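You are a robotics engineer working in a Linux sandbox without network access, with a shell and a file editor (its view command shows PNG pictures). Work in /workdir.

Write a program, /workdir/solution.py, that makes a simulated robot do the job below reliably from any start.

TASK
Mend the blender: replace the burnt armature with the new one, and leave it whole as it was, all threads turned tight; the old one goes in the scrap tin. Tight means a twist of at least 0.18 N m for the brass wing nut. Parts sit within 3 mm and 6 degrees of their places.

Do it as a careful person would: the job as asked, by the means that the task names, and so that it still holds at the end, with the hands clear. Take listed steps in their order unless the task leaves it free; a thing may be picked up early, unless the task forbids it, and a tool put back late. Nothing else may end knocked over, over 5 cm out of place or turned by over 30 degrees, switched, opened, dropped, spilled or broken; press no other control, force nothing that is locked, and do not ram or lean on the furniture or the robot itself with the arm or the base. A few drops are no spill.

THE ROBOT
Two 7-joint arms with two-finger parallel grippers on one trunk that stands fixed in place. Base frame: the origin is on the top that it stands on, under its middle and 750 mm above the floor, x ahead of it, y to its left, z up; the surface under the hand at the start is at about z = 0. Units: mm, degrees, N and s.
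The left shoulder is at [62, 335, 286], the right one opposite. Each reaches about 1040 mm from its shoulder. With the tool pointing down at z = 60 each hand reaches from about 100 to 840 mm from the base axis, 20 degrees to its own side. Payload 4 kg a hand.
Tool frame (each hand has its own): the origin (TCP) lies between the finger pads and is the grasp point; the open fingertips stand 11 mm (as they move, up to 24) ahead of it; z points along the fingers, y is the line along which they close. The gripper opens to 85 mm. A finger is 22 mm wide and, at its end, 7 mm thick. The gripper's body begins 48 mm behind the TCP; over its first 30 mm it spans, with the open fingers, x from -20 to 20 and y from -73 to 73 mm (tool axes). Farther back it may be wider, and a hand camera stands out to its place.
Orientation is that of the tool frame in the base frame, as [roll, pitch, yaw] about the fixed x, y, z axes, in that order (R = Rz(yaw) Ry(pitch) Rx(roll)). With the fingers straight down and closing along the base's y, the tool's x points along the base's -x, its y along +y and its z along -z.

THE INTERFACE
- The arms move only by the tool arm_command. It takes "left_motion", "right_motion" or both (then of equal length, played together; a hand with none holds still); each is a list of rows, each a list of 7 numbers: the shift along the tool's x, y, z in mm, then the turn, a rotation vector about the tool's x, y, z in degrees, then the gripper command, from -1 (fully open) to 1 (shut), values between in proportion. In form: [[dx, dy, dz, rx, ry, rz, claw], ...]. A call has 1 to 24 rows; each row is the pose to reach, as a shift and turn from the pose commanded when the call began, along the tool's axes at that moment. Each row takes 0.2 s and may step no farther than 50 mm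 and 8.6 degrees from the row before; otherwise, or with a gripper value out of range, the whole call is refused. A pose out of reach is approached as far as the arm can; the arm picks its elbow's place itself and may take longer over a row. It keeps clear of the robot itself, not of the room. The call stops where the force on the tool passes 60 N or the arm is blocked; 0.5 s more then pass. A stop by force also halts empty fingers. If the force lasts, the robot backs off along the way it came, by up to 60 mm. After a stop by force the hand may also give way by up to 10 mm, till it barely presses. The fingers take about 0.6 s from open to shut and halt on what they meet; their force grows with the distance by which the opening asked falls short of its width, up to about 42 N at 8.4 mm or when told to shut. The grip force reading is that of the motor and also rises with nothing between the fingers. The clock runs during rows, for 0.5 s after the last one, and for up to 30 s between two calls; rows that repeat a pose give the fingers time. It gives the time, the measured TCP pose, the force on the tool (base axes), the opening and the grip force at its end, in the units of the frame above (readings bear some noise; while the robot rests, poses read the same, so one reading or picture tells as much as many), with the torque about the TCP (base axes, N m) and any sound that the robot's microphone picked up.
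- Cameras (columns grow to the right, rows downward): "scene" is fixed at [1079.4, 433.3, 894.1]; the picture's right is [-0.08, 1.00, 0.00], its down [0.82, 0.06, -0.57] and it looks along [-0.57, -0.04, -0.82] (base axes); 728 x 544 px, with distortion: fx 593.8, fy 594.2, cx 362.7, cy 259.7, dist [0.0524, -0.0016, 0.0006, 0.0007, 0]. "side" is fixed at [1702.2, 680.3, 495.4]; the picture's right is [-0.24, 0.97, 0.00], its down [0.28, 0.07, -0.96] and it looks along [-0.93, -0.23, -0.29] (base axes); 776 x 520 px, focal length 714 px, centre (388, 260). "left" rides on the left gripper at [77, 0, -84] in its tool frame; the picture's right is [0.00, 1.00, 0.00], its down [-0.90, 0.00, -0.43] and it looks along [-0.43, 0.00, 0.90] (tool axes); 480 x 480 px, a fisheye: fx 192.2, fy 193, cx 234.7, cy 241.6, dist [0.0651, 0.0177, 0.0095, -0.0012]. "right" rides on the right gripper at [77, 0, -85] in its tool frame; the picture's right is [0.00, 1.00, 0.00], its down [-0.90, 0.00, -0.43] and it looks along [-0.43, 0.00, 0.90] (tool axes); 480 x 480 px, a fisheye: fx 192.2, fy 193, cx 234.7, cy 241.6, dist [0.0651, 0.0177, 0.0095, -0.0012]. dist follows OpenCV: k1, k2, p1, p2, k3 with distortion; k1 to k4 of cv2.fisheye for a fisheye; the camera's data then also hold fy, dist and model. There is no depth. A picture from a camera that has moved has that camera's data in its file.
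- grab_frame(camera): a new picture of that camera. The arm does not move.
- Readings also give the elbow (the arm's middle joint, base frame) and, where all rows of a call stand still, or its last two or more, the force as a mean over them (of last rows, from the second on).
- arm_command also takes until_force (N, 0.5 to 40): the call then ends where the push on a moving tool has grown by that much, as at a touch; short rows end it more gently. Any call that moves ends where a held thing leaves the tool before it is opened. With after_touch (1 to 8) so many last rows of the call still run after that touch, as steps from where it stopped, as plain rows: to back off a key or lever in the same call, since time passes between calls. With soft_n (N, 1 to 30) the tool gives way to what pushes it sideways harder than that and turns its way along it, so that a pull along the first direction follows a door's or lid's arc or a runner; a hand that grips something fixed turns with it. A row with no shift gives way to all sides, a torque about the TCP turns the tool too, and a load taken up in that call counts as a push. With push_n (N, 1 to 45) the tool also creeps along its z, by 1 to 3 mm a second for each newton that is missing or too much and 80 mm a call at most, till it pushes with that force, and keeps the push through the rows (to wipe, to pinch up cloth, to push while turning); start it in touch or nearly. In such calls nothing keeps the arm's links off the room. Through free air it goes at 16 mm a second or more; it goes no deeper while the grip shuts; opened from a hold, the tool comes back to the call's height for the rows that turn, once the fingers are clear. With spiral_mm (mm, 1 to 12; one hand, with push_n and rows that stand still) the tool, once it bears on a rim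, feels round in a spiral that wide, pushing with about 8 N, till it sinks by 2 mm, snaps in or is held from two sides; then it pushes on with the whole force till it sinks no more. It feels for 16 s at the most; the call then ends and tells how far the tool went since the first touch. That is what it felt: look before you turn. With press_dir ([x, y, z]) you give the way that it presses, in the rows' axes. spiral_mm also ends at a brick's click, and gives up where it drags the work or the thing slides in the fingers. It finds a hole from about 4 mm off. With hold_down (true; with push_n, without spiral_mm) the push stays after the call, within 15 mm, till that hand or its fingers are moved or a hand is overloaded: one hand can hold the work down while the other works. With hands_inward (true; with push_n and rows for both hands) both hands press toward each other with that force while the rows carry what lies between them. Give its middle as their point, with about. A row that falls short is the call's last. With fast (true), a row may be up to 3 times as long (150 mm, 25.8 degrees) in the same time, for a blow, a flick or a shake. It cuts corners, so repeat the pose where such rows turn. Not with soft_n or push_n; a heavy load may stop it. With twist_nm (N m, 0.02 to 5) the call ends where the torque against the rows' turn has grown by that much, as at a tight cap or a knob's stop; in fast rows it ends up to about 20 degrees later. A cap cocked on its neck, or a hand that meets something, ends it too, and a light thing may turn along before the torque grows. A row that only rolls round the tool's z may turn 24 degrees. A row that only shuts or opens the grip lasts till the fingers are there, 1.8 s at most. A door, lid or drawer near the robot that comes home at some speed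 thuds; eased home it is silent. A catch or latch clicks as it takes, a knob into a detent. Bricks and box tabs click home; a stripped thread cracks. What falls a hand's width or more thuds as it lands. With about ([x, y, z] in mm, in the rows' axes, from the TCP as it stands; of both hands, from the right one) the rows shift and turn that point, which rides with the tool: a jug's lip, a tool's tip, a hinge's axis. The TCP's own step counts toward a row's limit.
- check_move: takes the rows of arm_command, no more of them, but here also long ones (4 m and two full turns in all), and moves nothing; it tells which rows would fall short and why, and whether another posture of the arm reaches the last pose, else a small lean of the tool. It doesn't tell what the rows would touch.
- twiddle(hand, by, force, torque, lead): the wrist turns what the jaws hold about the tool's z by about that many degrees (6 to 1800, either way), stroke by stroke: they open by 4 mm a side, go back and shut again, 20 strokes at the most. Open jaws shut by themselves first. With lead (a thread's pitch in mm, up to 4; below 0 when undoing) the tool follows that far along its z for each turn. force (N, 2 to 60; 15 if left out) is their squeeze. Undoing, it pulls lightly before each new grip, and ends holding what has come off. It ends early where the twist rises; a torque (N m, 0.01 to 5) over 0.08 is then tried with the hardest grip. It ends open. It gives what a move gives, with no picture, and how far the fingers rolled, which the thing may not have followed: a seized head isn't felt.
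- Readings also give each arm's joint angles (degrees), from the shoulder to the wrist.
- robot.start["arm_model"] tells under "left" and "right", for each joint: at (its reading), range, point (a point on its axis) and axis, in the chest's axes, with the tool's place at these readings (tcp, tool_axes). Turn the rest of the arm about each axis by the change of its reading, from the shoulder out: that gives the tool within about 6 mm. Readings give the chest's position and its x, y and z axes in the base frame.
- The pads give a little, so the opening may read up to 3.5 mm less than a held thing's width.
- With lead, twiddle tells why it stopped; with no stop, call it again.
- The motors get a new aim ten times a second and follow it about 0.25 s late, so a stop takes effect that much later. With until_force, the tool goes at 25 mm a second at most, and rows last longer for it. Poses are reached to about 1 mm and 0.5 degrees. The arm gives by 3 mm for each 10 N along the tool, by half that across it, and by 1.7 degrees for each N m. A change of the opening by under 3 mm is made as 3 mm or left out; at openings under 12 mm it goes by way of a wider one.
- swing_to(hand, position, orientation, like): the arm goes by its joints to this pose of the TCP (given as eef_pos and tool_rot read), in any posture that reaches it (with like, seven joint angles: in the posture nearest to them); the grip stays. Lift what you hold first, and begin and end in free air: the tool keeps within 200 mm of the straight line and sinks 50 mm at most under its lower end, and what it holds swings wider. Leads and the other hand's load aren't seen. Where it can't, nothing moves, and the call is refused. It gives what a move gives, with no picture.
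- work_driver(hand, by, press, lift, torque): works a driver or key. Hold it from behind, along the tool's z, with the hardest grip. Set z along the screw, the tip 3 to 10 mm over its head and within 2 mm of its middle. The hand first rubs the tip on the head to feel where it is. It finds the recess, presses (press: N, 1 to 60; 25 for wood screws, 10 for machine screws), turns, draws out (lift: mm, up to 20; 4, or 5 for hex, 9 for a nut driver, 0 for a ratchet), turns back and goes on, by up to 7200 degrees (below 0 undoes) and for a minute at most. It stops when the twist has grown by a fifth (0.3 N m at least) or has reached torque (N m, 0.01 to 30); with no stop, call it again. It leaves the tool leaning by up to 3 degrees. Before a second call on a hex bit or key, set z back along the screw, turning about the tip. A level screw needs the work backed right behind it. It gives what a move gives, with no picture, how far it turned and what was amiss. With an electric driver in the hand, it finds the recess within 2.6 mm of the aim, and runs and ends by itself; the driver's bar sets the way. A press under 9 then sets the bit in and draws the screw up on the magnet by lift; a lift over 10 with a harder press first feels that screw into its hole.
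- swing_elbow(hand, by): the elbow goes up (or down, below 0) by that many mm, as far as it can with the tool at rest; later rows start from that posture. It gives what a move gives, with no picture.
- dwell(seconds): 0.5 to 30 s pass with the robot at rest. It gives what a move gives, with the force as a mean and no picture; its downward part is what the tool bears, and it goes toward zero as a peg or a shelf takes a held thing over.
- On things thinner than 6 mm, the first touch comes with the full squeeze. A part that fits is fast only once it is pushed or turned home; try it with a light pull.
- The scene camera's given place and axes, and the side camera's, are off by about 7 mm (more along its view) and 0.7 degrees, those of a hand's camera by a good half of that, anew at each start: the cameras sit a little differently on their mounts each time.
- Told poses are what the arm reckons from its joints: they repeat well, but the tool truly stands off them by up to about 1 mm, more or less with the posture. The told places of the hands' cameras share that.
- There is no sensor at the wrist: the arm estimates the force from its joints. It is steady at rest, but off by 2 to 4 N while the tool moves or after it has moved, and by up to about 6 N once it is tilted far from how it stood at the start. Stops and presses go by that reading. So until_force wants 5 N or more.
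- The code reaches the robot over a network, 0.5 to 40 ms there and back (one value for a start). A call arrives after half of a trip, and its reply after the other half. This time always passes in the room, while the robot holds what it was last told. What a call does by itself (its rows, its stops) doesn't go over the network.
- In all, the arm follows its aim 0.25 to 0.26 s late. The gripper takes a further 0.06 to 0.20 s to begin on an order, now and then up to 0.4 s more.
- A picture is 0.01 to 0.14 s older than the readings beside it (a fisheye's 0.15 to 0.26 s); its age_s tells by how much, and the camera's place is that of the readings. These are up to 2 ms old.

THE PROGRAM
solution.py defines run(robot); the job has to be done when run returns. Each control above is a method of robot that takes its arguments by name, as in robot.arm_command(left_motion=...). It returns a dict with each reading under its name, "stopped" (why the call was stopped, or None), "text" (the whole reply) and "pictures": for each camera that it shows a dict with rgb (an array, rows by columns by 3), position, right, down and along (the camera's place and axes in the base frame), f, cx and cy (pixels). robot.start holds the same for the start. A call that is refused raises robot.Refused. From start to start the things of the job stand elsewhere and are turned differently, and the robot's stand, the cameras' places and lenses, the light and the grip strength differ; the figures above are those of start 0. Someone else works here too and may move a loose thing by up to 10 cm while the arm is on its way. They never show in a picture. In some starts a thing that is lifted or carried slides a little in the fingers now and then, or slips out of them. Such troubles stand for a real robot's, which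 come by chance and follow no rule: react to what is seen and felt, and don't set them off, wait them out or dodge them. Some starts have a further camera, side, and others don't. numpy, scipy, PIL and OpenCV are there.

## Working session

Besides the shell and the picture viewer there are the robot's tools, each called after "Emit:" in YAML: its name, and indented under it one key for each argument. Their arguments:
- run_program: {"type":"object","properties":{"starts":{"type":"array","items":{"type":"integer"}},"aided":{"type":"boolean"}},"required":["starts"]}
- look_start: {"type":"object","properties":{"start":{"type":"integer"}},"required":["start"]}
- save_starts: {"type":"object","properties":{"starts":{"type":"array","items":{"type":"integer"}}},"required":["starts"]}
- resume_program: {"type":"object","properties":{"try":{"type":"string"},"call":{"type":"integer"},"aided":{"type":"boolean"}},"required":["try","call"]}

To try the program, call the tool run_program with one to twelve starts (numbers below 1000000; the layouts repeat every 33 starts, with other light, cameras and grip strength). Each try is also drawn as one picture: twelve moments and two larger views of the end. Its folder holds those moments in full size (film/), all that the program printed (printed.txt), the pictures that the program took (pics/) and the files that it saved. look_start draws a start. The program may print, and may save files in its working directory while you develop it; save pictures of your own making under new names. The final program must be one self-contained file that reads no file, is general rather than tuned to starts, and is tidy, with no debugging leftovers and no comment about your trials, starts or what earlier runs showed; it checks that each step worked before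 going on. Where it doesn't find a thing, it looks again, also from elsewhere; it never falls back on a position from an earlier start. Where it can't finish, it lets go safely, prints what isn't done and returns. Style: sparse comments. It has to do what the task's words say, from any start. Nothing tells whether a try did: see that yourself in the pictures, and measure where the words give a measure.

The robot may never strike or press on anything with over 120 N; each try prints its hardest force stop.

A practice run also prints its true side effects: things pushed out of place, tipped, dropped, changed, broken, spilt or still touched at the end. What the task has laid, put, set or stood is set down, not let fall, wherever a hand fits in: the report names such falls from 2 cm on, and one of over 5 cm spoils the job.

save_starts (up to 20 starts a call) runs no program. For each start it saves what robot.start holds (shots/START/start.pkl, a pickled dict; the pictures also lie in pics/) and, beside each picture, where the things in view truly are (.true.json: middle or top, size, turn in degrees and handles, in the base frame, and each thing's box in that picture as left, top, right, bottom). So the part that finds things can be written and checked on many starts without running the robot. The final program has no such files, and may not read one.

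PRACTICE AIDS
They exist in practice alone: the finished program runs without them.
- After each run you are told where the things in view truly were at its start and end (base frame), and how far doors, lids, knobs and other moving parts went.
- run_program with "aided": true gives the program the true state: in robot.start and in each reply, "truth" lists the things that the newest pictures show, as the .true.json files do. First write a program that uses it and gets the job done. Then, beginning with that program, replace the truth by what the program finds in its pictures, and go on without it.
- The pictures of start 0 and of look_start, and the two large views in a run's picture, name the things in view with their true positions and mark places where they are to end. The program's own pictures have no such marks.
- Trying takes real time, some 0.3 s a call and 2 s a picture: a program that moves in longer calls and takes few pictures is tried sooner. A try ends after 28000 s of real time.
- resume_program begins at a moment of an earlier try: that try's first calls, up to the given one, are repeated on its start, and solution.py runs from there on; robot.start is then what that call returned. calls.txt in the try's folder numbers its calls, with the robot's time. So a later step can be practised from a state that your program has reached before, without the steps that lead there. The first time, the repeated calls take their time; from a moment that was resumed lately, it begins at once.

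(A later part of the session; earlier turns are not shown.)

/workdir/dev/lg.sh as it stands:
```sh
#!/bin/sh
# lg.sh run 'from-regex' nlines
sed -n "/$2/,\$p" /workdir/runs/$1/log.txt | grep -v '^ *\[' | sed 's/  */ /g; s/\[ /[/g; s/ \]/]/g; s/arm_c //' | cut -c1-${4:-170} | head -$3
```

```bash
cd /workdir && g(){ grep -E 'FOUND|plan_|> seize|> lay|free_spot|touch' | sed 's/free_spot.*)) (/free_spot (/' | cut -c1-150; }; dev/lg.sh 023_start2 ' 602.* DROP' 260 900 | g | head -16; echo; dev/lg.sh 023_start6 '1012.* DROP' 260 900 | g | head -16; echo;  dev/lg.sh 023_start0 ' 696.* DROP' 260 900 | g | head -16; echo; dev/lg.sh 023_start1 ' 968.* DROP' 260 900 | g | sed -n 6,18p
```

```text
 643.0 FOUND second wing nut -128 [445.1 381.7 0.] -220 TRUE [([498.0, 401.0, 8.0], 0), ([444.0, 383.0, 6.0], 128)]
 643.0 = plan_turn second wing nut (-220.00,[-0. -0. 0.])
 643.0 > seize second wing nut -220.00 [-0. -0. 0.]
 658.5 > lay_down second wing nut True
 658.5 = free_spot ([455.1 514.1 0.],-102.95,[60.4 -13.9 0.])
 671.8 = touch [450.4 493.9 21.8] -1.27
 710.3 FOUND second wing nut -128 [456.6 521.1 0.] -104 TRUE [([456.0, 520.0, 6.0], 128)]
 710.3 = plan_turn second wing nut (-104.00,[0. -0. 0.])
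 710.3 > seize second wing nut -104.00 [0. -0. 0.]
 724.6 > lay_down second wing nut True
 724.6 = free_spot ([455.1 514.1 0.],-102.95,[60.4 -13.9 0.])
 734.6 = touch [450.4 493.9 21.8] -1.67
 772.4 FOUND second wing nut -128 [456.6 520.1 0.] -101 TRUE [([456.0, 519.0, 6.0], 128)]
 772.4 = plan_turn second wing nut (-101.00,[0. -0. 0.])
 772.4 > seize second wing nut -101.00 [0. -0. 0.]
 787.1 > lay_down second wing nut True

1055.5 FOUND top bracket -80 [604. 698.3 0.] -73 TRUE [([611.0, 675.0, 11.0], 80)]
1055.5 = plan_grip top bracket (-73.00,[0. -0. 0.])
1055.5 > seize top bracket -73.00 [0. -0. 0.]
1069.6 > lay_down top bracket False
1069.6 = free_spot ([599.4 646.1 0.],-251.26,[0. 0. 0.])
1084.3 = touch [599.4 646.1 24.8] 7.63
1122.7 FOUND top bracket -80 [599.9 648.6 0.] -251 TRUE [([591.0, 672.0, 11.0], 80)]
1122.7 = plan_grip top bracket (-251.00,[0. -0. 0.])
1122.7 > seize top bracket -251.00 [0. -0. 0.]
1141.3 > lay_down top bracket False
1141.3 = free_spot ([599.4 646.1 0.],-251.26,[0. 0. 0.])
1151.2 = touch [599.4 646.1 24.8] 7.13
1188.5 FOUND top bracket -80 [599.9 648.1 0.] -250 TRUE [([591.0, 672.0, 11.0], 80)]
1188.5 = plan_grip top bracket (-250.00,[0. -0. 0.])
1188.5 > seize top bracket -250.00 [0. -0. 0.]
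1206.9 > lay_down top bracket False

 737.2 FOUND top bracket -80 [506. 594. 0.] -63 TRUE [([517.0, 571.0, 18.0], 62)]
 737.2 = plan_grip top bracket (-63.00,[-7.7 2. 0.])
 737.2 > seize top bracket -63.00 [-7.7 2. 0.]
 787.1 FOUND top bracket -80 [516. 576.5 0.] -61 TRUE []
 787.1 = plan_grip top bracket (-241.00,[-24. 7.1 0.])
 787.1 > seize top bracket -241.00 [-24. 7.1 0.]
 843.6 FOUND top bracket -80 [518.3 563.5 0.] -54 TRUE []
 843.6 = plan_grip top bracket (-234.00,[-15.2 4.9 0.])
 843.6 > seize top bracket -234.00 [-15.2 4.9 0.]
 893.2 FOUND top bracket -80 [509.3 557. 0.] -54 TRUE []
 893.2 = plan_grip top bracket (-234.00,[11.3 -22.3 0.])
 893.2 > seize top bracket -234.00 [11.3 -22.3 0.]
 907.4 > lay_down top bracket False
 907.4 = free_spot ([554.6 319.7 0.],-102.88,[9.4 23.2 0.])
 921.5 = touch [563.9 315.9 34.6] -0.35
 961.0 FOUND top bracket -80 [556.6 327.7 0.] 77 TRUE []

1117.3 > seize second wing nut 154.00 [-31. 16.3 0.]
1168.1 FOUND second wing nut 0 [340.2 416.8 0.] 154 TRUE []
1168.1 > seize second wing nut 154.00 [-31. 16.3 0.]
1221.4 FOUND second wing nut 0 [340.2 416.8 0.] 156 TRUE []
1221.4 > seize second wing nut 156.00 [-31. 16.3 0.]
1273.2 FOUND second wing nut 0 [340.2 416.8 0.] 156 TRUE []
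1273.2 > seize second wing nut 156.00 [-31. 16.3 0.]
1325.9 FOUND second wing nut 0 [340.2 416.8 0.] 157 TRUE []
1325.9 > seize second wing nut 82.00 [16.3 31. -0.]
1378.3 FOUND second wing nut 0 [340.2 416.8 0.] 157 TRUE []
1378.3 > seize second wing nut 82.00 [16.3 31. -0.]
1429.0 FOUND second wing nut 0 [340.2 416.8 0.] 157 TRUE []
```

```bash
cd /workdir && dev/lg.sh 023_start0 '1812.* DROP' 4 150; dev/lg.sh 023_start1 '2997.* DROP' 3 150; dev/lg.sh 023_start7 '1962.* DROP' 300 330 | grep -B7 -m1 EXC; g(){ grep -E 'FOUND|plan_|= seize|> lay|free_spot|touch' | sed 's/free_spot.*)) (/free_spot (/' | cut -c1-150; }; dev/lg.sh 023_start0 ' 961.* FOUND' 260 900 | g | head -14; dev/lg.sh 023_start7 '1962.* DROP' 18 130 | grep -v -E 'pic|swing'
```

```text
1812.8 DROP first wing nut put_on [565.7 467. 200.]
1812.8 EXC put_on Refused('the rows must be a list of 1 to 24 entries')
1812.8 > withdraw 
1812.8 > park first wing nut
2997.9 DROP jar coupler lay_down [486.5 571.7 136.5]
2999.3 . #1824 [486.6 571.6 158.1] y-158 F [2.4 0.7 2.2] Tz -0.08 w 31.9 g34 
2999.3 EXC lay_down Refused('row 1 steps farther than a row can; nothing moved')
2195.1 . #1157 [443.5 478. 240.3] y-184 F [0.6 -1.7 0.4] Tz 0.18 w 85.2 g0 !! ['hardest press of base, trunk or arm so far: 39 N']
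2196.8 . #1158 [425.1 581. 239.7] y-146 F [-1.2 -1. 0.2] Tz 0.05 w 85.2 g0 !! ['hardest press of base, trunk or arm so far: 39 N']
2197.7 . #1159 [425.2 580.6 239.7] y-146 F [-1.3 -0.9 0.2] Tz 0.05 w 85.2 g0 !! ['hardest press of base, trunk or arm so far: 39 N']
2197.7 . pic 183
2197.7 = search (black,black,black,black,black) [594.4 493.9 0.] 400 1 (<0.41 [256.4 936.9 0.] 45.0>,<0.40 [780.4 277.9 0.] 45.0>,<0.39 [490.4 766.9 0.] 180.0>,<0.33 [508.4 148.9 0.] 315.0>,<0.32 [751.4 242.9 0.] 25.0>)
2222.4 . #1161 [363.4 564.6 293.] y-166 F [1.2 -0.8 0.4] Tz 0.14 w 85.2 g0 STOP !! ['the left upper arm leant on something, up to 34 N', 'hardest press of base, trunk or arm so far: 39 N', 'stopped in row 8 (left hand): the arm was blocked (upper arm on something outside); the commanded pose is now the measured one']
2223.5 . #1162 [363.6 563.8 293.9] y-166 F [-1.9 1.5 1.2] Tz 0.13 w 85.2 g0 !! ['the left upper arm leant on something, up to 21 N', 'hardest press of base, trunk or arm so far: 39 N']
2223.5 EXC find Stuck('the arm does not get through')
 961.0 FOUND top bracket -80 [556.6 327.7 0.] 77 TRUE []
 961.0 = plan_grip top bracket (-103.00,[-0. -0. 0.])
 974.9 = seize True
 974.9 > lay_down top bracket False
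 974.9 = free_spot ([424.6 504.7 0.],-102.88,[0. 0. 0.])
 986.1 = touch [424.6 504.7 24.8] 6.83
1024.5 FOUND top bracket -80 [425.6 507.7 0.] 77 TRUE []
1024.5 = plan_grip top bracket (-103.00,[0. -0. 0.])
1038.5 = seize True
1038.5 > lay_down top bracket False
1038.5 = free_spot ([424.6 504.7 0.],-102.88,[0. 0. 0.])
1048.0 = touch [424.6 504.7 24.8] 7.03
1085.9 FOUND top bracket -80 [425.6 507.2 0.] 77 TRUE []
1085.9 = plan_grip top bracket (-103.00,[0. -0. 0.])
1962.8 DROP jar coupler put_on [594.6 494.1 200.]
1967.5 . #1078 [594.4 493.9 200.3] y-135 F [-0.4 -0.2 2.1] Tz 0.13 w 38.0 g0 !! ['hardest press of base, trunk or arm so far: 39 N
1967.5 > retrieve jar coupler
1969.6 . #1079 [594.4 493.9 200.3] y-135 F [-0.3 -0.1 2.1] Tz 0.13 w 47.6 g0 !! ['hardest press of base, trunk or arm so far: 39 N
1969.6 > lift_off jar coupler
1970.3 . #1080 [594.4 493.9 200.3] y-135 F [-0.4 -0.1 2.] Tz 0.13 w 47.6 g0 !! ['hardest press of base, trunk or arm so far: 39 N'
1971.0 . #1081 [594.4 493.9 200.3] y-135 F [-0.4 -0.2 2.1] Tz 0.13 w 47.6 g0 !! ['hardest press of base, trunk or arm so far: 39 N
1972.0 . #1082 [594.4 493.9 200.3] y-135 F [-0.4 -0.2 2.] Tz 0.13 w 47.6 g0 !! ['hardest press of base, trunk or arm so far: 39 N'
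1972.0 = check_motor True
1974.1 . #1084 [596.6 491.8 170.1] y-136 F [3.8 -2.1 2.8] Tz 0.17 w 48.8 g3 !! ['hardest press of base, trunk or arm so far: 39 N'
1979.6 . #1085 [599.4 488.9 171.7] y-136 F [6.5 -5.4 3.] Tz 0.12 w 31.6 g25 !! ['hardest press of base, trunk or arm so far: 39 N'
1983.1 . #1086 [598.1 488.3 192.9] y-136 F [4.5 -7.5 -0.1] Tz 0.06 w 26.8 g18 !! ['hardest press of base, trunk or arm so far: 39 
1985.7 . #1087 [602.5 483.6 184.1] y-136 F [4.1 -2.3 1.1] Tz 0.08 w 25.2 g5 STOP !! ['hardest press of base, trunk or arm so far: 
1987.0 . #1088 [602.7 483.6 183.8] y-136 F [0. 0.7 0.8] Tz 0.14 w 30.4 g0 !! ['hardest press of base, trunk or arm so far: 39 N']
1988.3 . #1089 [600.1 486.3 200.1] y-136 F [-0.2 0.7 -0.7] Tz 0.08 w 48.4 g0 !! ['hardest press of base, trunk or arm so far: 39 N
1988.3 = lift_off False
1989.8 . #1090 [593.4 496.6 259.6] y-135 F [-1. -0.6 -0.4] Tz 0.1 w 48.4 g0 !! ['heard: thud, thud', 'hardest press of base, trunk
```

```bash
cd /workdir && wc -l dev/main.py && sed -n 1,420p dev/main.py
```

```text
1319 dev/main.py
"""Replaces the burnt armature of a blender motor, with the left arm and its hand camera."""

from collections import namedtuple
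from contextlib import suppress
from itertools import islice, product

import cv2
import numpy as np
from scipy import ndimage
from scipy.optimize import least_squares
from scipy.spatial.transform import Rotation

UP = np.array([0.0, 0.0, 1.0])
UPRIGHT = np.zeros(3)
SHOULDER = np.array([60.0, 330.0, 286.0])
HAND_LENGTH = 309.5
WRIST_NEAR, WRIST_REACH = 255, 712
PRESSING_REACH = 24.3
SURVEY_Z = 340
HOVER_Z = 200
CARRY_Z = 172
CELL = 5
MAX_LEAN = 62  # with the camera on top, the gripper's body then still clears the bench
OUTWARD = 38  # with a leaned wrist farther round to the side, the elbow swings out into unseen room
SLIDE = 17  # a part may hang this much lower in the fingers than it was gripped
LIGHT, FIRM = 2.5, 9  # by how much the opening asked falls short of a part's width
PITCH = 1.0
THREAD = 6.0
PUSH_FIT = 10
WING_LEAD = 22.5  # the fingers then lie on flats of the nut's hub and against its wings
TIGHT_NM = 0.55  # well over the 0.18 N m asked, as the wrist's estimate is rough


class Stuck(Exception):
    """A step can't be done."""


class Slipped(Exception):
    """The held part has left the fingers."""


# Geometry

def turn(yaw):
    return Rotation.from_euler('z', yaw, degrees=True).as_matrix()


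def heading(yaw):
    return turn(yaw)[:, 0]


def bearing(vector):
    return np.degrees(np.arctan2(vector[1], vector[0]))


def nearest(angle, to, period):
    return angle + period * round((to - angle) / period)


def apart(a, b):
    return np.linalg.norm((a - b)[..., :2], axis=-1)


def at_height(point, z):
    return np.array([point[0], point[1], z], float)


def leaning(toward, by):
    return np.cross(UP, heading(toward)) * by


def tool_axes(yaw, lean=UPRIGHT):
    return Rotation.from_rotvec(lean, degrees=True).as_matrix() @ turn(yaw) @ np.diag([-1.0, 1.0, -1.0])


def fingertip(opening):
    return np.sqrt(55 ** 2 - (opening / 2 - 7) ** 2) - 31


def in_reach(tcp, axes):
    return WRIST_NEAR < np.linalg.norm(tcp - HAND_LENGTH * axes[:, 2] - SHOULDER) < WRIST_REACH


def grid(centre, cells, step):
    ticks = np.arange(-cells, cells + 1) * step
    return centre + np.stack([*np.meshgrid(ticks, ticks), np.zeros((len(ticks), len(ticks)))], -1)


def box(xs, ys, zs):
    return np.array([[x, y, z] for x in xs for y in ys for z in zs], float)


def slab(x, y, low, high):
    return box((-x, x), (-y, y), (low, high))


def drum(radius, low, high, x=0):
    return np.array([at_height(radius * heading(a), z) + [x, 0, 0] for a in range(0, 360, 15) for z in (low, high)])


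def underside(opening):
    """Points on the fingers, the gripper's body, its camera and the wrist, in the tool frame."""
    y, z = opening / 2, fingertip(opening)
    half = np.r_[box((-11, 0, 11), (y, y + 7), (z,)),
                 box((-13, 0, 13), (y + 16,), (z - 15,)),
                 box((-18, 0, 18), (y + 28,), (z - 38,)),
                 box((-20, 0, 20), (y / 2 + 48,), (-30,)),
                 box((-20, 0, 20), np.linspace(0, 73, 6), (-48,)),
                 box((-45, 45, 62, 79, 96), (0, 16), (-72,)),
                 box((-45, 45, 65, 85, 105), (0, 25, 50), (-135,)),
                 box((-50, 0, 50), (0, 50), range(-170, -360, -35))]
    return np.r_[half, half * [1, -1, 1]]


# Colours, from log ratios that are zero on the bench's wood: red R/G, yellow G/B, bright G

def ramp(x, none, full):
    return np.clip((x - none) / (full - none), 0, 1).astype('f4')


def wood(red, yellow, bright):
    return ramp(np.hypot(red, yellow), 0.2, 0.1)


def paper(red, yellow, bright):
    return (ramp(red + yellow, -0.15, -0.3) * ramp(bright, 0, 0.1) + 1 - wood(red, yellow, bright)) / 2


def blue(red, yellow, bright):
    return ramp(2 * red + yellow, -0.75, -1.0)


def bluish(red, yellow, bright):
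    return ramp(red + yellow, -0.25, -0.7)


def grey(red, yellow, bright):
    return ramp(red + yellow, -0.1, -0.3) * (1 - blue(red, yellow, bright))


def dull(red, yellow, bright):
    return grey(red, yellow, bright) * ramp(bright, 0.3, 0.1)


def light_grey(red, yellow, bright):
    return grey(red, yellow, bright) * ramp(bright, -1, -0.4)


def black(red, yellow, bright):
    return ramp(red + yellow + bright, -0.6, -1.2) * ramp(red + yellow, -0.05, -0.2) * (1 - blue(red, yellow, bright))


def dark(red, yellow, bright):
    return ramp(bright, -0.35, -0.55)


def pale(red, yellow, bright):
    return ramp(2 * red + yellow + bright, -1.6, 0)


def glint(red, yellow, bright):
    return ramp(red, -0.03, -0.09) * ramp(yellow, -0.28, -0.15) * ramp(bright, 0.15, 0.3)


def brass(red, yellow, bright):
    return np.minimum(ramp(yellow, 0.05, 0.3) * ramp(red, 0.35, 0.2) + glint(red, yellow, bright), 1)


def brass_on_steel(red, yellow, bright):
    return np.minimum(ramp(yellow, -0.15, 0.35) * ramp(red, 0.35, 0.2) + glint(red, yellow, bright), 1)


def scarlet(red, yellow, bright):
    return ramp(red, 0.2, 0.7) * ramp(yellow, 0.25, 0.05)


def copper(red, yellow, bright):
    return ramp(red + yellow, 0.2, 0.6) * ramp(yellow, -0.05, 0.1)


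# The things: a look is a colour and convex pieces, drawn in order, with a margin that lacks the colour

SOLID, HOLE, EITHER = 1, 2, 3
Look = namedtuple('Look', 'colour margin symmetry pieces')
WING_NUT = [(drum(6.6, 0, 8), SOLID)] + [(box((5 * s, 13.7 * s), (-1.6, 1.6), (5, 13.2)), SOLID) for s in (-1, 1)]
PLATE = Look(bluish, 12, 180, [(slab(75, 55, 0, 8), SOLID), (slab(46, 35, 8, 84), EITHER),
                               (slab(48, 13, 84, 138), EITHER), (drum(17, 130, 165), EITHER)])
BOLT = Look(pale, 3.5, 0, [(drum(4.8, 8, 10), SOLID)])
FITTED_NUT = Look(brass_on_steel, 3.5, 180, WING_NUT + [(drum(2.8, 8, 13), HOLE)])
TIN = Look(dull, 8, 90, [(slab(40, 40, 0, 80), EITHER), (slab(40, 40, 60, 80), SOLID)])
SHEET = np.array([[x, 193 * up - 96.5, 265 * up] for up in (0, 0.42, 1) for x in (-210, 210)])
LEAFLET = Look(paper, 25, 360, [(SHEET, EITHER), (SHEET[:4], SOLID)])
BOLTS = box((-64, 64), (-44, 44), (0,))
STUD_X = 34
STATOR_TOP, STUD_TOP, SHAFT_TOP = 84, 137, 158
TIN_FLOOR = 4

# seat: height of the part's foot on the motor; grip: height of the TCP over that foot
Kind = namedtuple('Kind', 'seat grip width opening radius height look tilt lean', defaults=(0, 0))
COUPLER = Kind(143, 26.5, 32.8, 48, 17, 24, Look(black, 4, 0, [(drum(15.8, 0, 19.2), SOLID)]))
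SLINGER = Kind(132.7, 25.5, 26.3, 42, 14, 10, Look(scarlet, 4, 0, [(drum(14, 0, 9.5), SOLID), (drum(5, 10, 10), EITHER)]))
NUT = Kind(124, 26.5, 12.9, 22, 14, 15, Look(brass, 4, 180, WING_NUT + [(drum(3, 8, 8), EITHER)]))
BRACKET = Kind(84, 56, 26, 42, 45, 49, Look(light_grey, 3.5, 180, [
    (slab(43, 13, 39, 40), SOLID), (drum(3.3, 40, 40, STUD_X), HOLE), (drum(3.3, 40, 40, -STUD_X), HOLE),
    (drum(12, 40, 49), EITHER), (drum(12, 49, 49), SOLID), (drum(4.3, 49, 49), HOLE)]))
FAN = Kind(96, 34, 16.8, 34, 24, 19, Look(light_grey, 4, 0, [(drum(23.5, 0, 2), SOLID), (drum(8.5, 0, 19), EITHER)]))
ARMATURE = Kind(22, 123, 8, 30, 21, 136, Look(copper, 4, 0, [
    (drum(21, 20, 56), EITHER), (drum(17.5, 62, 68), SOLID), (drum(13, 74, 74), EITHER),
    (drum(6, 75, 76), HOLE), (drum(4, 76, 136), EITHER)]))
BLOCK_FLOOR = 10


def rests_of(colour, pieces, tilts, lean, handle, depth, width, rolls=(0,)):
    """The ways in which a part lies when tilted about y, each as a kind of its own.

    The fingers close along y, at the height handle of the part's axis, and reach past it by depth;
    they have to take it with that lean to turn it upright.
    """
    kinds = []
    for tilt, roll in [(tilt, roll) for tilt in tilts for roll in rolls if abs(tilt) == 90 or not roll]:
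        axes = Rotation.from_euler('zy', [90 + roll, tilt], degrees=True).as_matrix()
        points = np.concatenate([piece for piece, _ in pieces]) @ axes.T
        foot = -at_height(handle * axes[:, 2], points[:, 2].min())
        look = Look(colour, 3.5, 360, [(piece @ axes.T + foot, role) for piece, role in pieces])
        grip = foot[2] + handle * axes[2, 2] - depth + fingertip(width)
        radius = np.ptp(points[:, 1]) / 2
        kinds.append(Kind(None, grip, width, width + 16, radius, np.ptp(points[:, 2]), look, tilt, lean))
    return kinds


LOOSE_NUT = [(drum(6.6, 0, 8), SOLID)] + [
    (np.array([[s * x, y, z] for x, z in ((4.5, 7), (12.5, 4.3), (14.7, 13), (6.7, 15.5)) for y in (-1.6, 1.6)]), SOLID)
    for s in (-1, 1)]
LOOSE_COUPLER = [(drum(16, 0, 18), SOLID)] + [
    (box((8, 15.5), (-1.5, 1.5), (18, 24)) @ turn(yaw), SOLID) for yaw in range(0, 360, 60)]
COUPLER_RESTS = rests_of(black, LOOSE_COUPLER, (0, -90, -180), -30, 10, 6, 32.6, rolls=(-20, 0, 20))
SLINGER_RESTS = rests_of(scarlet, [(drum(14, 0, 10), SOLID)], (0, -90), -30, 5, 5, 28)
NUT_RESTS = rests_of(brass, LOOSE_NUT, (0, -90, -128, -180), 0, 10, 6, 28, rolls=(-20, 0, 20))
BRACKET_RESTS = rests_of(light_grey, [(slab(43, 13, 36, 40), SOLID), (drum(11.5, 33, 49), SOLID)]
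                         + [(drum(6.5, 0, 36, x), SOLID) for x in (-STUD_X, STUD_X)], (0, -80), -22, 51, 7, 24)
FAN_RESTS = rests_of(light_grey, [(drum(17, 2, 9), EITHER), (drum(23.5, 0, 2), SOLID), (drum(8.4, 0, 19), SOLID)],
                     (0, -139, -180), -30, 1, 8, 47)

Sighting = namedtuple('Sighting', 'score place yaw')


def best(sightings):
    return max(sightings, key=lambda one: one.score)


class Part:
    def __init__(self, name, kind, rests=(), offset=0):
        self.name, self.kind, self.rests, self.offset = name, kind, rests, offset
        self.rest = kind  # the way it stands or lies
        self.place = None
        self.yaw = 0.0
        self.lift = 0.0  # how far a nut has come up its thread

    def note(self, sighting):
        self.place = sighting.place
        if self.rest.look.symmetry:
            self.yaw = nearest(sighting.yaw, self.yaw, self.rest.look.symmetry)

    def outline(self, yaw):
        points = np.concatenate([piece for piece, _ in self.rest.look.pieces]) @ turn(yaw).T * [1.1, 1.1, 0]
        return np.r_[points, points + self.rest.height * UP]


class Finder:
    def match(self, look, place, yaws, reach, step):
        """Where within reach of the place, and at which of the yaws, the outline fits best."""
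        slack = round(reach / step)
        hits, in_sight = self.evidence(look, place, yaws, slack, step)
        scores = np.sum(hits / np.maximum(in_sight, 0.4), 0) - 1
        k, row, column = np.unravel_index(scores.argmax(), scores.shape)
        return Sighting(float(scores.max()), place + np.array([column - slack, row - slack, 0]) * step, yaws[k])

    def locate(self, look, place, reach, step):
        rough = self.match(look, place, range(0, look.symmetry or 1, 10), reach, 3 * step)
        yaws = rough.yaw + (np.arange(-8, 8.1, min(2 * step, 2)) if look.symmetry else np.zeros(1))
        return self.match(look, rough.place, yaws, 8 * step, step)

    def search(self, looks, centre, reach, step):
        """Likely places over a wide area, best first."""
        found, distinct = [], []
        for look, tile in product(looks, grid(centre, round(reach / 80), 80).reshape(-1, 3)):
            rough = self.match(look, tile, range(0, look.symmetry or 1, 15), 42, 2 * step)
            if rough.score > 0.15:
                found.append(self.match(look, rough.place, rough.yaw + np.array([-5, 0, 5]), 6 * step, step))
        for one in sorted(found, key=lambda one: -one.score):
            if one.score > 0.25 and all(apart(one.place, other.place) > 20 for other in distinct):
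                distinct.append(one)
        return distinct


class View(Finder):
    """A picture with its camera; mount corrects the camera's given place and axes."""

    def __init__(self, picture, mount=(0,) * 6):
        self.picture, self.mount = picture, np.array(mount, float)
        light = np.log(picture['rgb'].astype('f4') + 6)
        some = cv2.resize(light, None, fx=0.25, fy=0.25, interpolation=cv2.INTER_AREA).reshape(-1, 3)
        some = some[some.mean(1) >= np.percentile(some.mean(1), 35)]
        warmth = some[:, 0] - some[:, 2]
        cut = np.percentile(warmth, [10, 95]).mean()
        for _ in range(5):
            cut = (np.median(warmth[warmth >= cut]) + np.median(warmth[warmth <= cut])) / 2
        bench = some[warmth >= cut]
        self.light = light - np.median(bench - bench[:, 1:2], 0) - np.median(bench[:, 1])
        self.clear = np.ones(light.shape[:2], 'f4')
        if picture.get('model') == 'fisheye':
            rows, columns = np.indices(self.clear.shape)
            self.clear[np.hypot(columns - picture['cx'], rows - picture['cy']) > len(light) / 2 - 10] = 0

    def camera(self, mount=None):
        mount = self.mount if mount is None else mount
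        axes = np.c_[self.picture['right'], self.picture['down'], self.picture['along']]
        tilt = Rotation.from_rotvec(mount[3:], degrees=True).as_matrix()
        return self.picture['position'] + axes @ mount[:3], axes @ tilt

    def pixels(self, points, mount=None):
        picture = self.picture
        eye, axes = self.camera(mount)
        rays = (points - eye) @ axes
        radius = np.hypot(rays[..., 0], rays[..., 1]) + 1e-9
        angle = np.arctan2(radius, rays[..., 2])
        bend = list(picture.get('dist', ()))
        if picture.get('model') != 'fisheye':
            angle, bend = np.tan(np.minimum(angle, 0.9)), bend[:2]
        scale = angle * np.polyval(bend[::-1] + [1], angle ** 2) / radius
        focal = [picture['f'], picture.get('fy', picture['f'])]
        return rays[..., :2] * scale[..., None] * focal + [picture['cx'], picture['cy']]

    def hide(self, points):
        cv2.fillConvexPoly(self.clear, cv2.convexHull(np.int32(self.pixels(points) * 16)), 0, shift=4)

    def sample(self, colour, points):
        """How much each point has of the colour, and whether it is in clear sight."""
        pixels = self.pixels(points).astype('f4')
        r, g, b = cv2.split(cv2.remap(self.light, pixels, None, cv2.INTER_CUBIC))
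        return colour(r - g, g - b, g), cv2.remap(self.clear, pixels, None, cv2.INTER_LINEAR)

    def evidence(self, look, place, yaws, slack, step):
        """The shares of the outline and of its margin that look right, and that are in sight, by yaw and shift."""
        eye = self.camera()[0]
        solids = [piece for piece, role in look.pieces if role == SOLID]
        middle = place + UP * np.mean([piece[:, 2].mean() for piece in solids])

        def cast(piece, yaw):
            rays = place + piece @ turn(yaw).T - eye
            return (eye + rays * (middle[2] - eye[2]) / rays[:, 2:] - middle)[:, :2] / step

        half = int(max(np.abs(cast(piece, yaw)).max() for piece in solids for yaw in yaws) + look.margin / step + 4)
        amount, clear = self.sample(look.colour, grid(middle, half + slack, step))
        shares = np.zeros((2, 2, len(yaws), 2 * slack + 1, 2 * slack + 1), 'f4')
        for k, yaw in enumerate(yaws):
            roles = np.zeros((2 * half + 1,) * 2, 'u1')
            for piece, role in look.pieces:
                cv2.fillConvexPoly(roles, cv2.convexHull(np.int32((cast(piece, yaw) + half) * 16 + 0.5)), role, shift=4)
            inside = roles == SOLID
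            gap = cv2.distanceTransform(np.uint8(~inside), cv2.DIST_L2, 5) * step
            margin = ~inside & (gap <= look.margin) & (roles != EITHER)
            for z, (zone, wanted) in enumerate([(inside, amount), (margin, 1 - amount)]):
                weight = cv2.GaussianBlur(np.float32(zone / max(zone.sum(), 1)), (0, 0), 0.4 / step)
                shares[:, z, k] = [cv2.matchTemplate(layer, weight, cv2.TM_CCORR) for layer in (wanted * clear, clear)]
        return shares


class Views(list, Finder):
    """Several views that judge together."""

    def evidence(self, *guess):
        return np.mean([view.evidence(*guess) for view in self], 0)


def motor_candidates(view):
    """Blue patches within reach that have wood all round them."""
    cells = grid(at_height(SHOULDER, 8), 170, CELL)
    radius = apart(grid(UPRIGHT, 24, CELL), UPRIGHT)
    merit = np.float32(apart(cells, SHOULDER) < WRIST_REACH)
    for colour, ring in ((blue, (radius > 30) & (radius < 85)), (wood, (radius > 95) & (radius < 120))):
        merit *= cv2.filter2D(np.prod(view.sample(colour, cells), 0), -1, ring / ring.sum())
    found = []
    for _ in range(3):
        spot = cells.reshape(-1, 3)[merit.argmax()]
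        one = view.locate(PLATE, at_height(spot, 0), 60, 1.5)
        found.append(one._replace(score=one.score * np.sqrt(max(merit.max(), 0))))
        merit[apart(cells, spot) < 120] = 0
    return found


def hidden(eye, point, height, x, y):
    crossing = point + (eye - point) * (height - point[2]) / (eye[2] - point[2])
    return abs(crossing[0]) < x and abs(crossing[1]) < y


def motor_marks(view, motor, reach, nuts=()):
    """The plate's bolts and the fitted nuts, each as (view, point on the motor, pixel)."""
    eye = (view.camera()[0] - motor.place) @ turn(motor.yaw)
    marks = []
    for point in BOLTS:
        if not hidden(eye, point + 9 * UP, 84, 49, 40):
            one = view.match(BOLT, motor.place + turn(motor.yaw) @ point, [0], reach, 0.2)
            if one.score > 0.1:
                marks.append((view, point + 9 * UP, view.pixels(one.place + 9 * UP)))
    for nut in nuts:
        point = np.array([nut.offset, 0, NUT.seat])
        if eye[2] < 320 and not hidden(eye, point + 5 * UP, 160, 26, 26):
            one = view.locate(FITTED_NUT, motor.place + turn(motor.yaw) @ point, reach, 0.25)
            if one.score > 0.25:
                marks.append((view, point + 8 * UP, view.pixels(one.place + 8 * UP)))
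    return marks


def adjust(marks, motor, mount, trust):
    """Fits the motor's pose and the camera's mount to the marks; the score is the misfit in pixels."""
    def misfit(x):
        errors = [view.pixels(at_height(x, 0) + turn(x[2]) @ point, x[3:]) - pixel for view, point, pixel in marks]
        return np.concatenate(errors + [(x[3:] - mount) * np.repeat([0.05, 0.4], 3) * trust])
```

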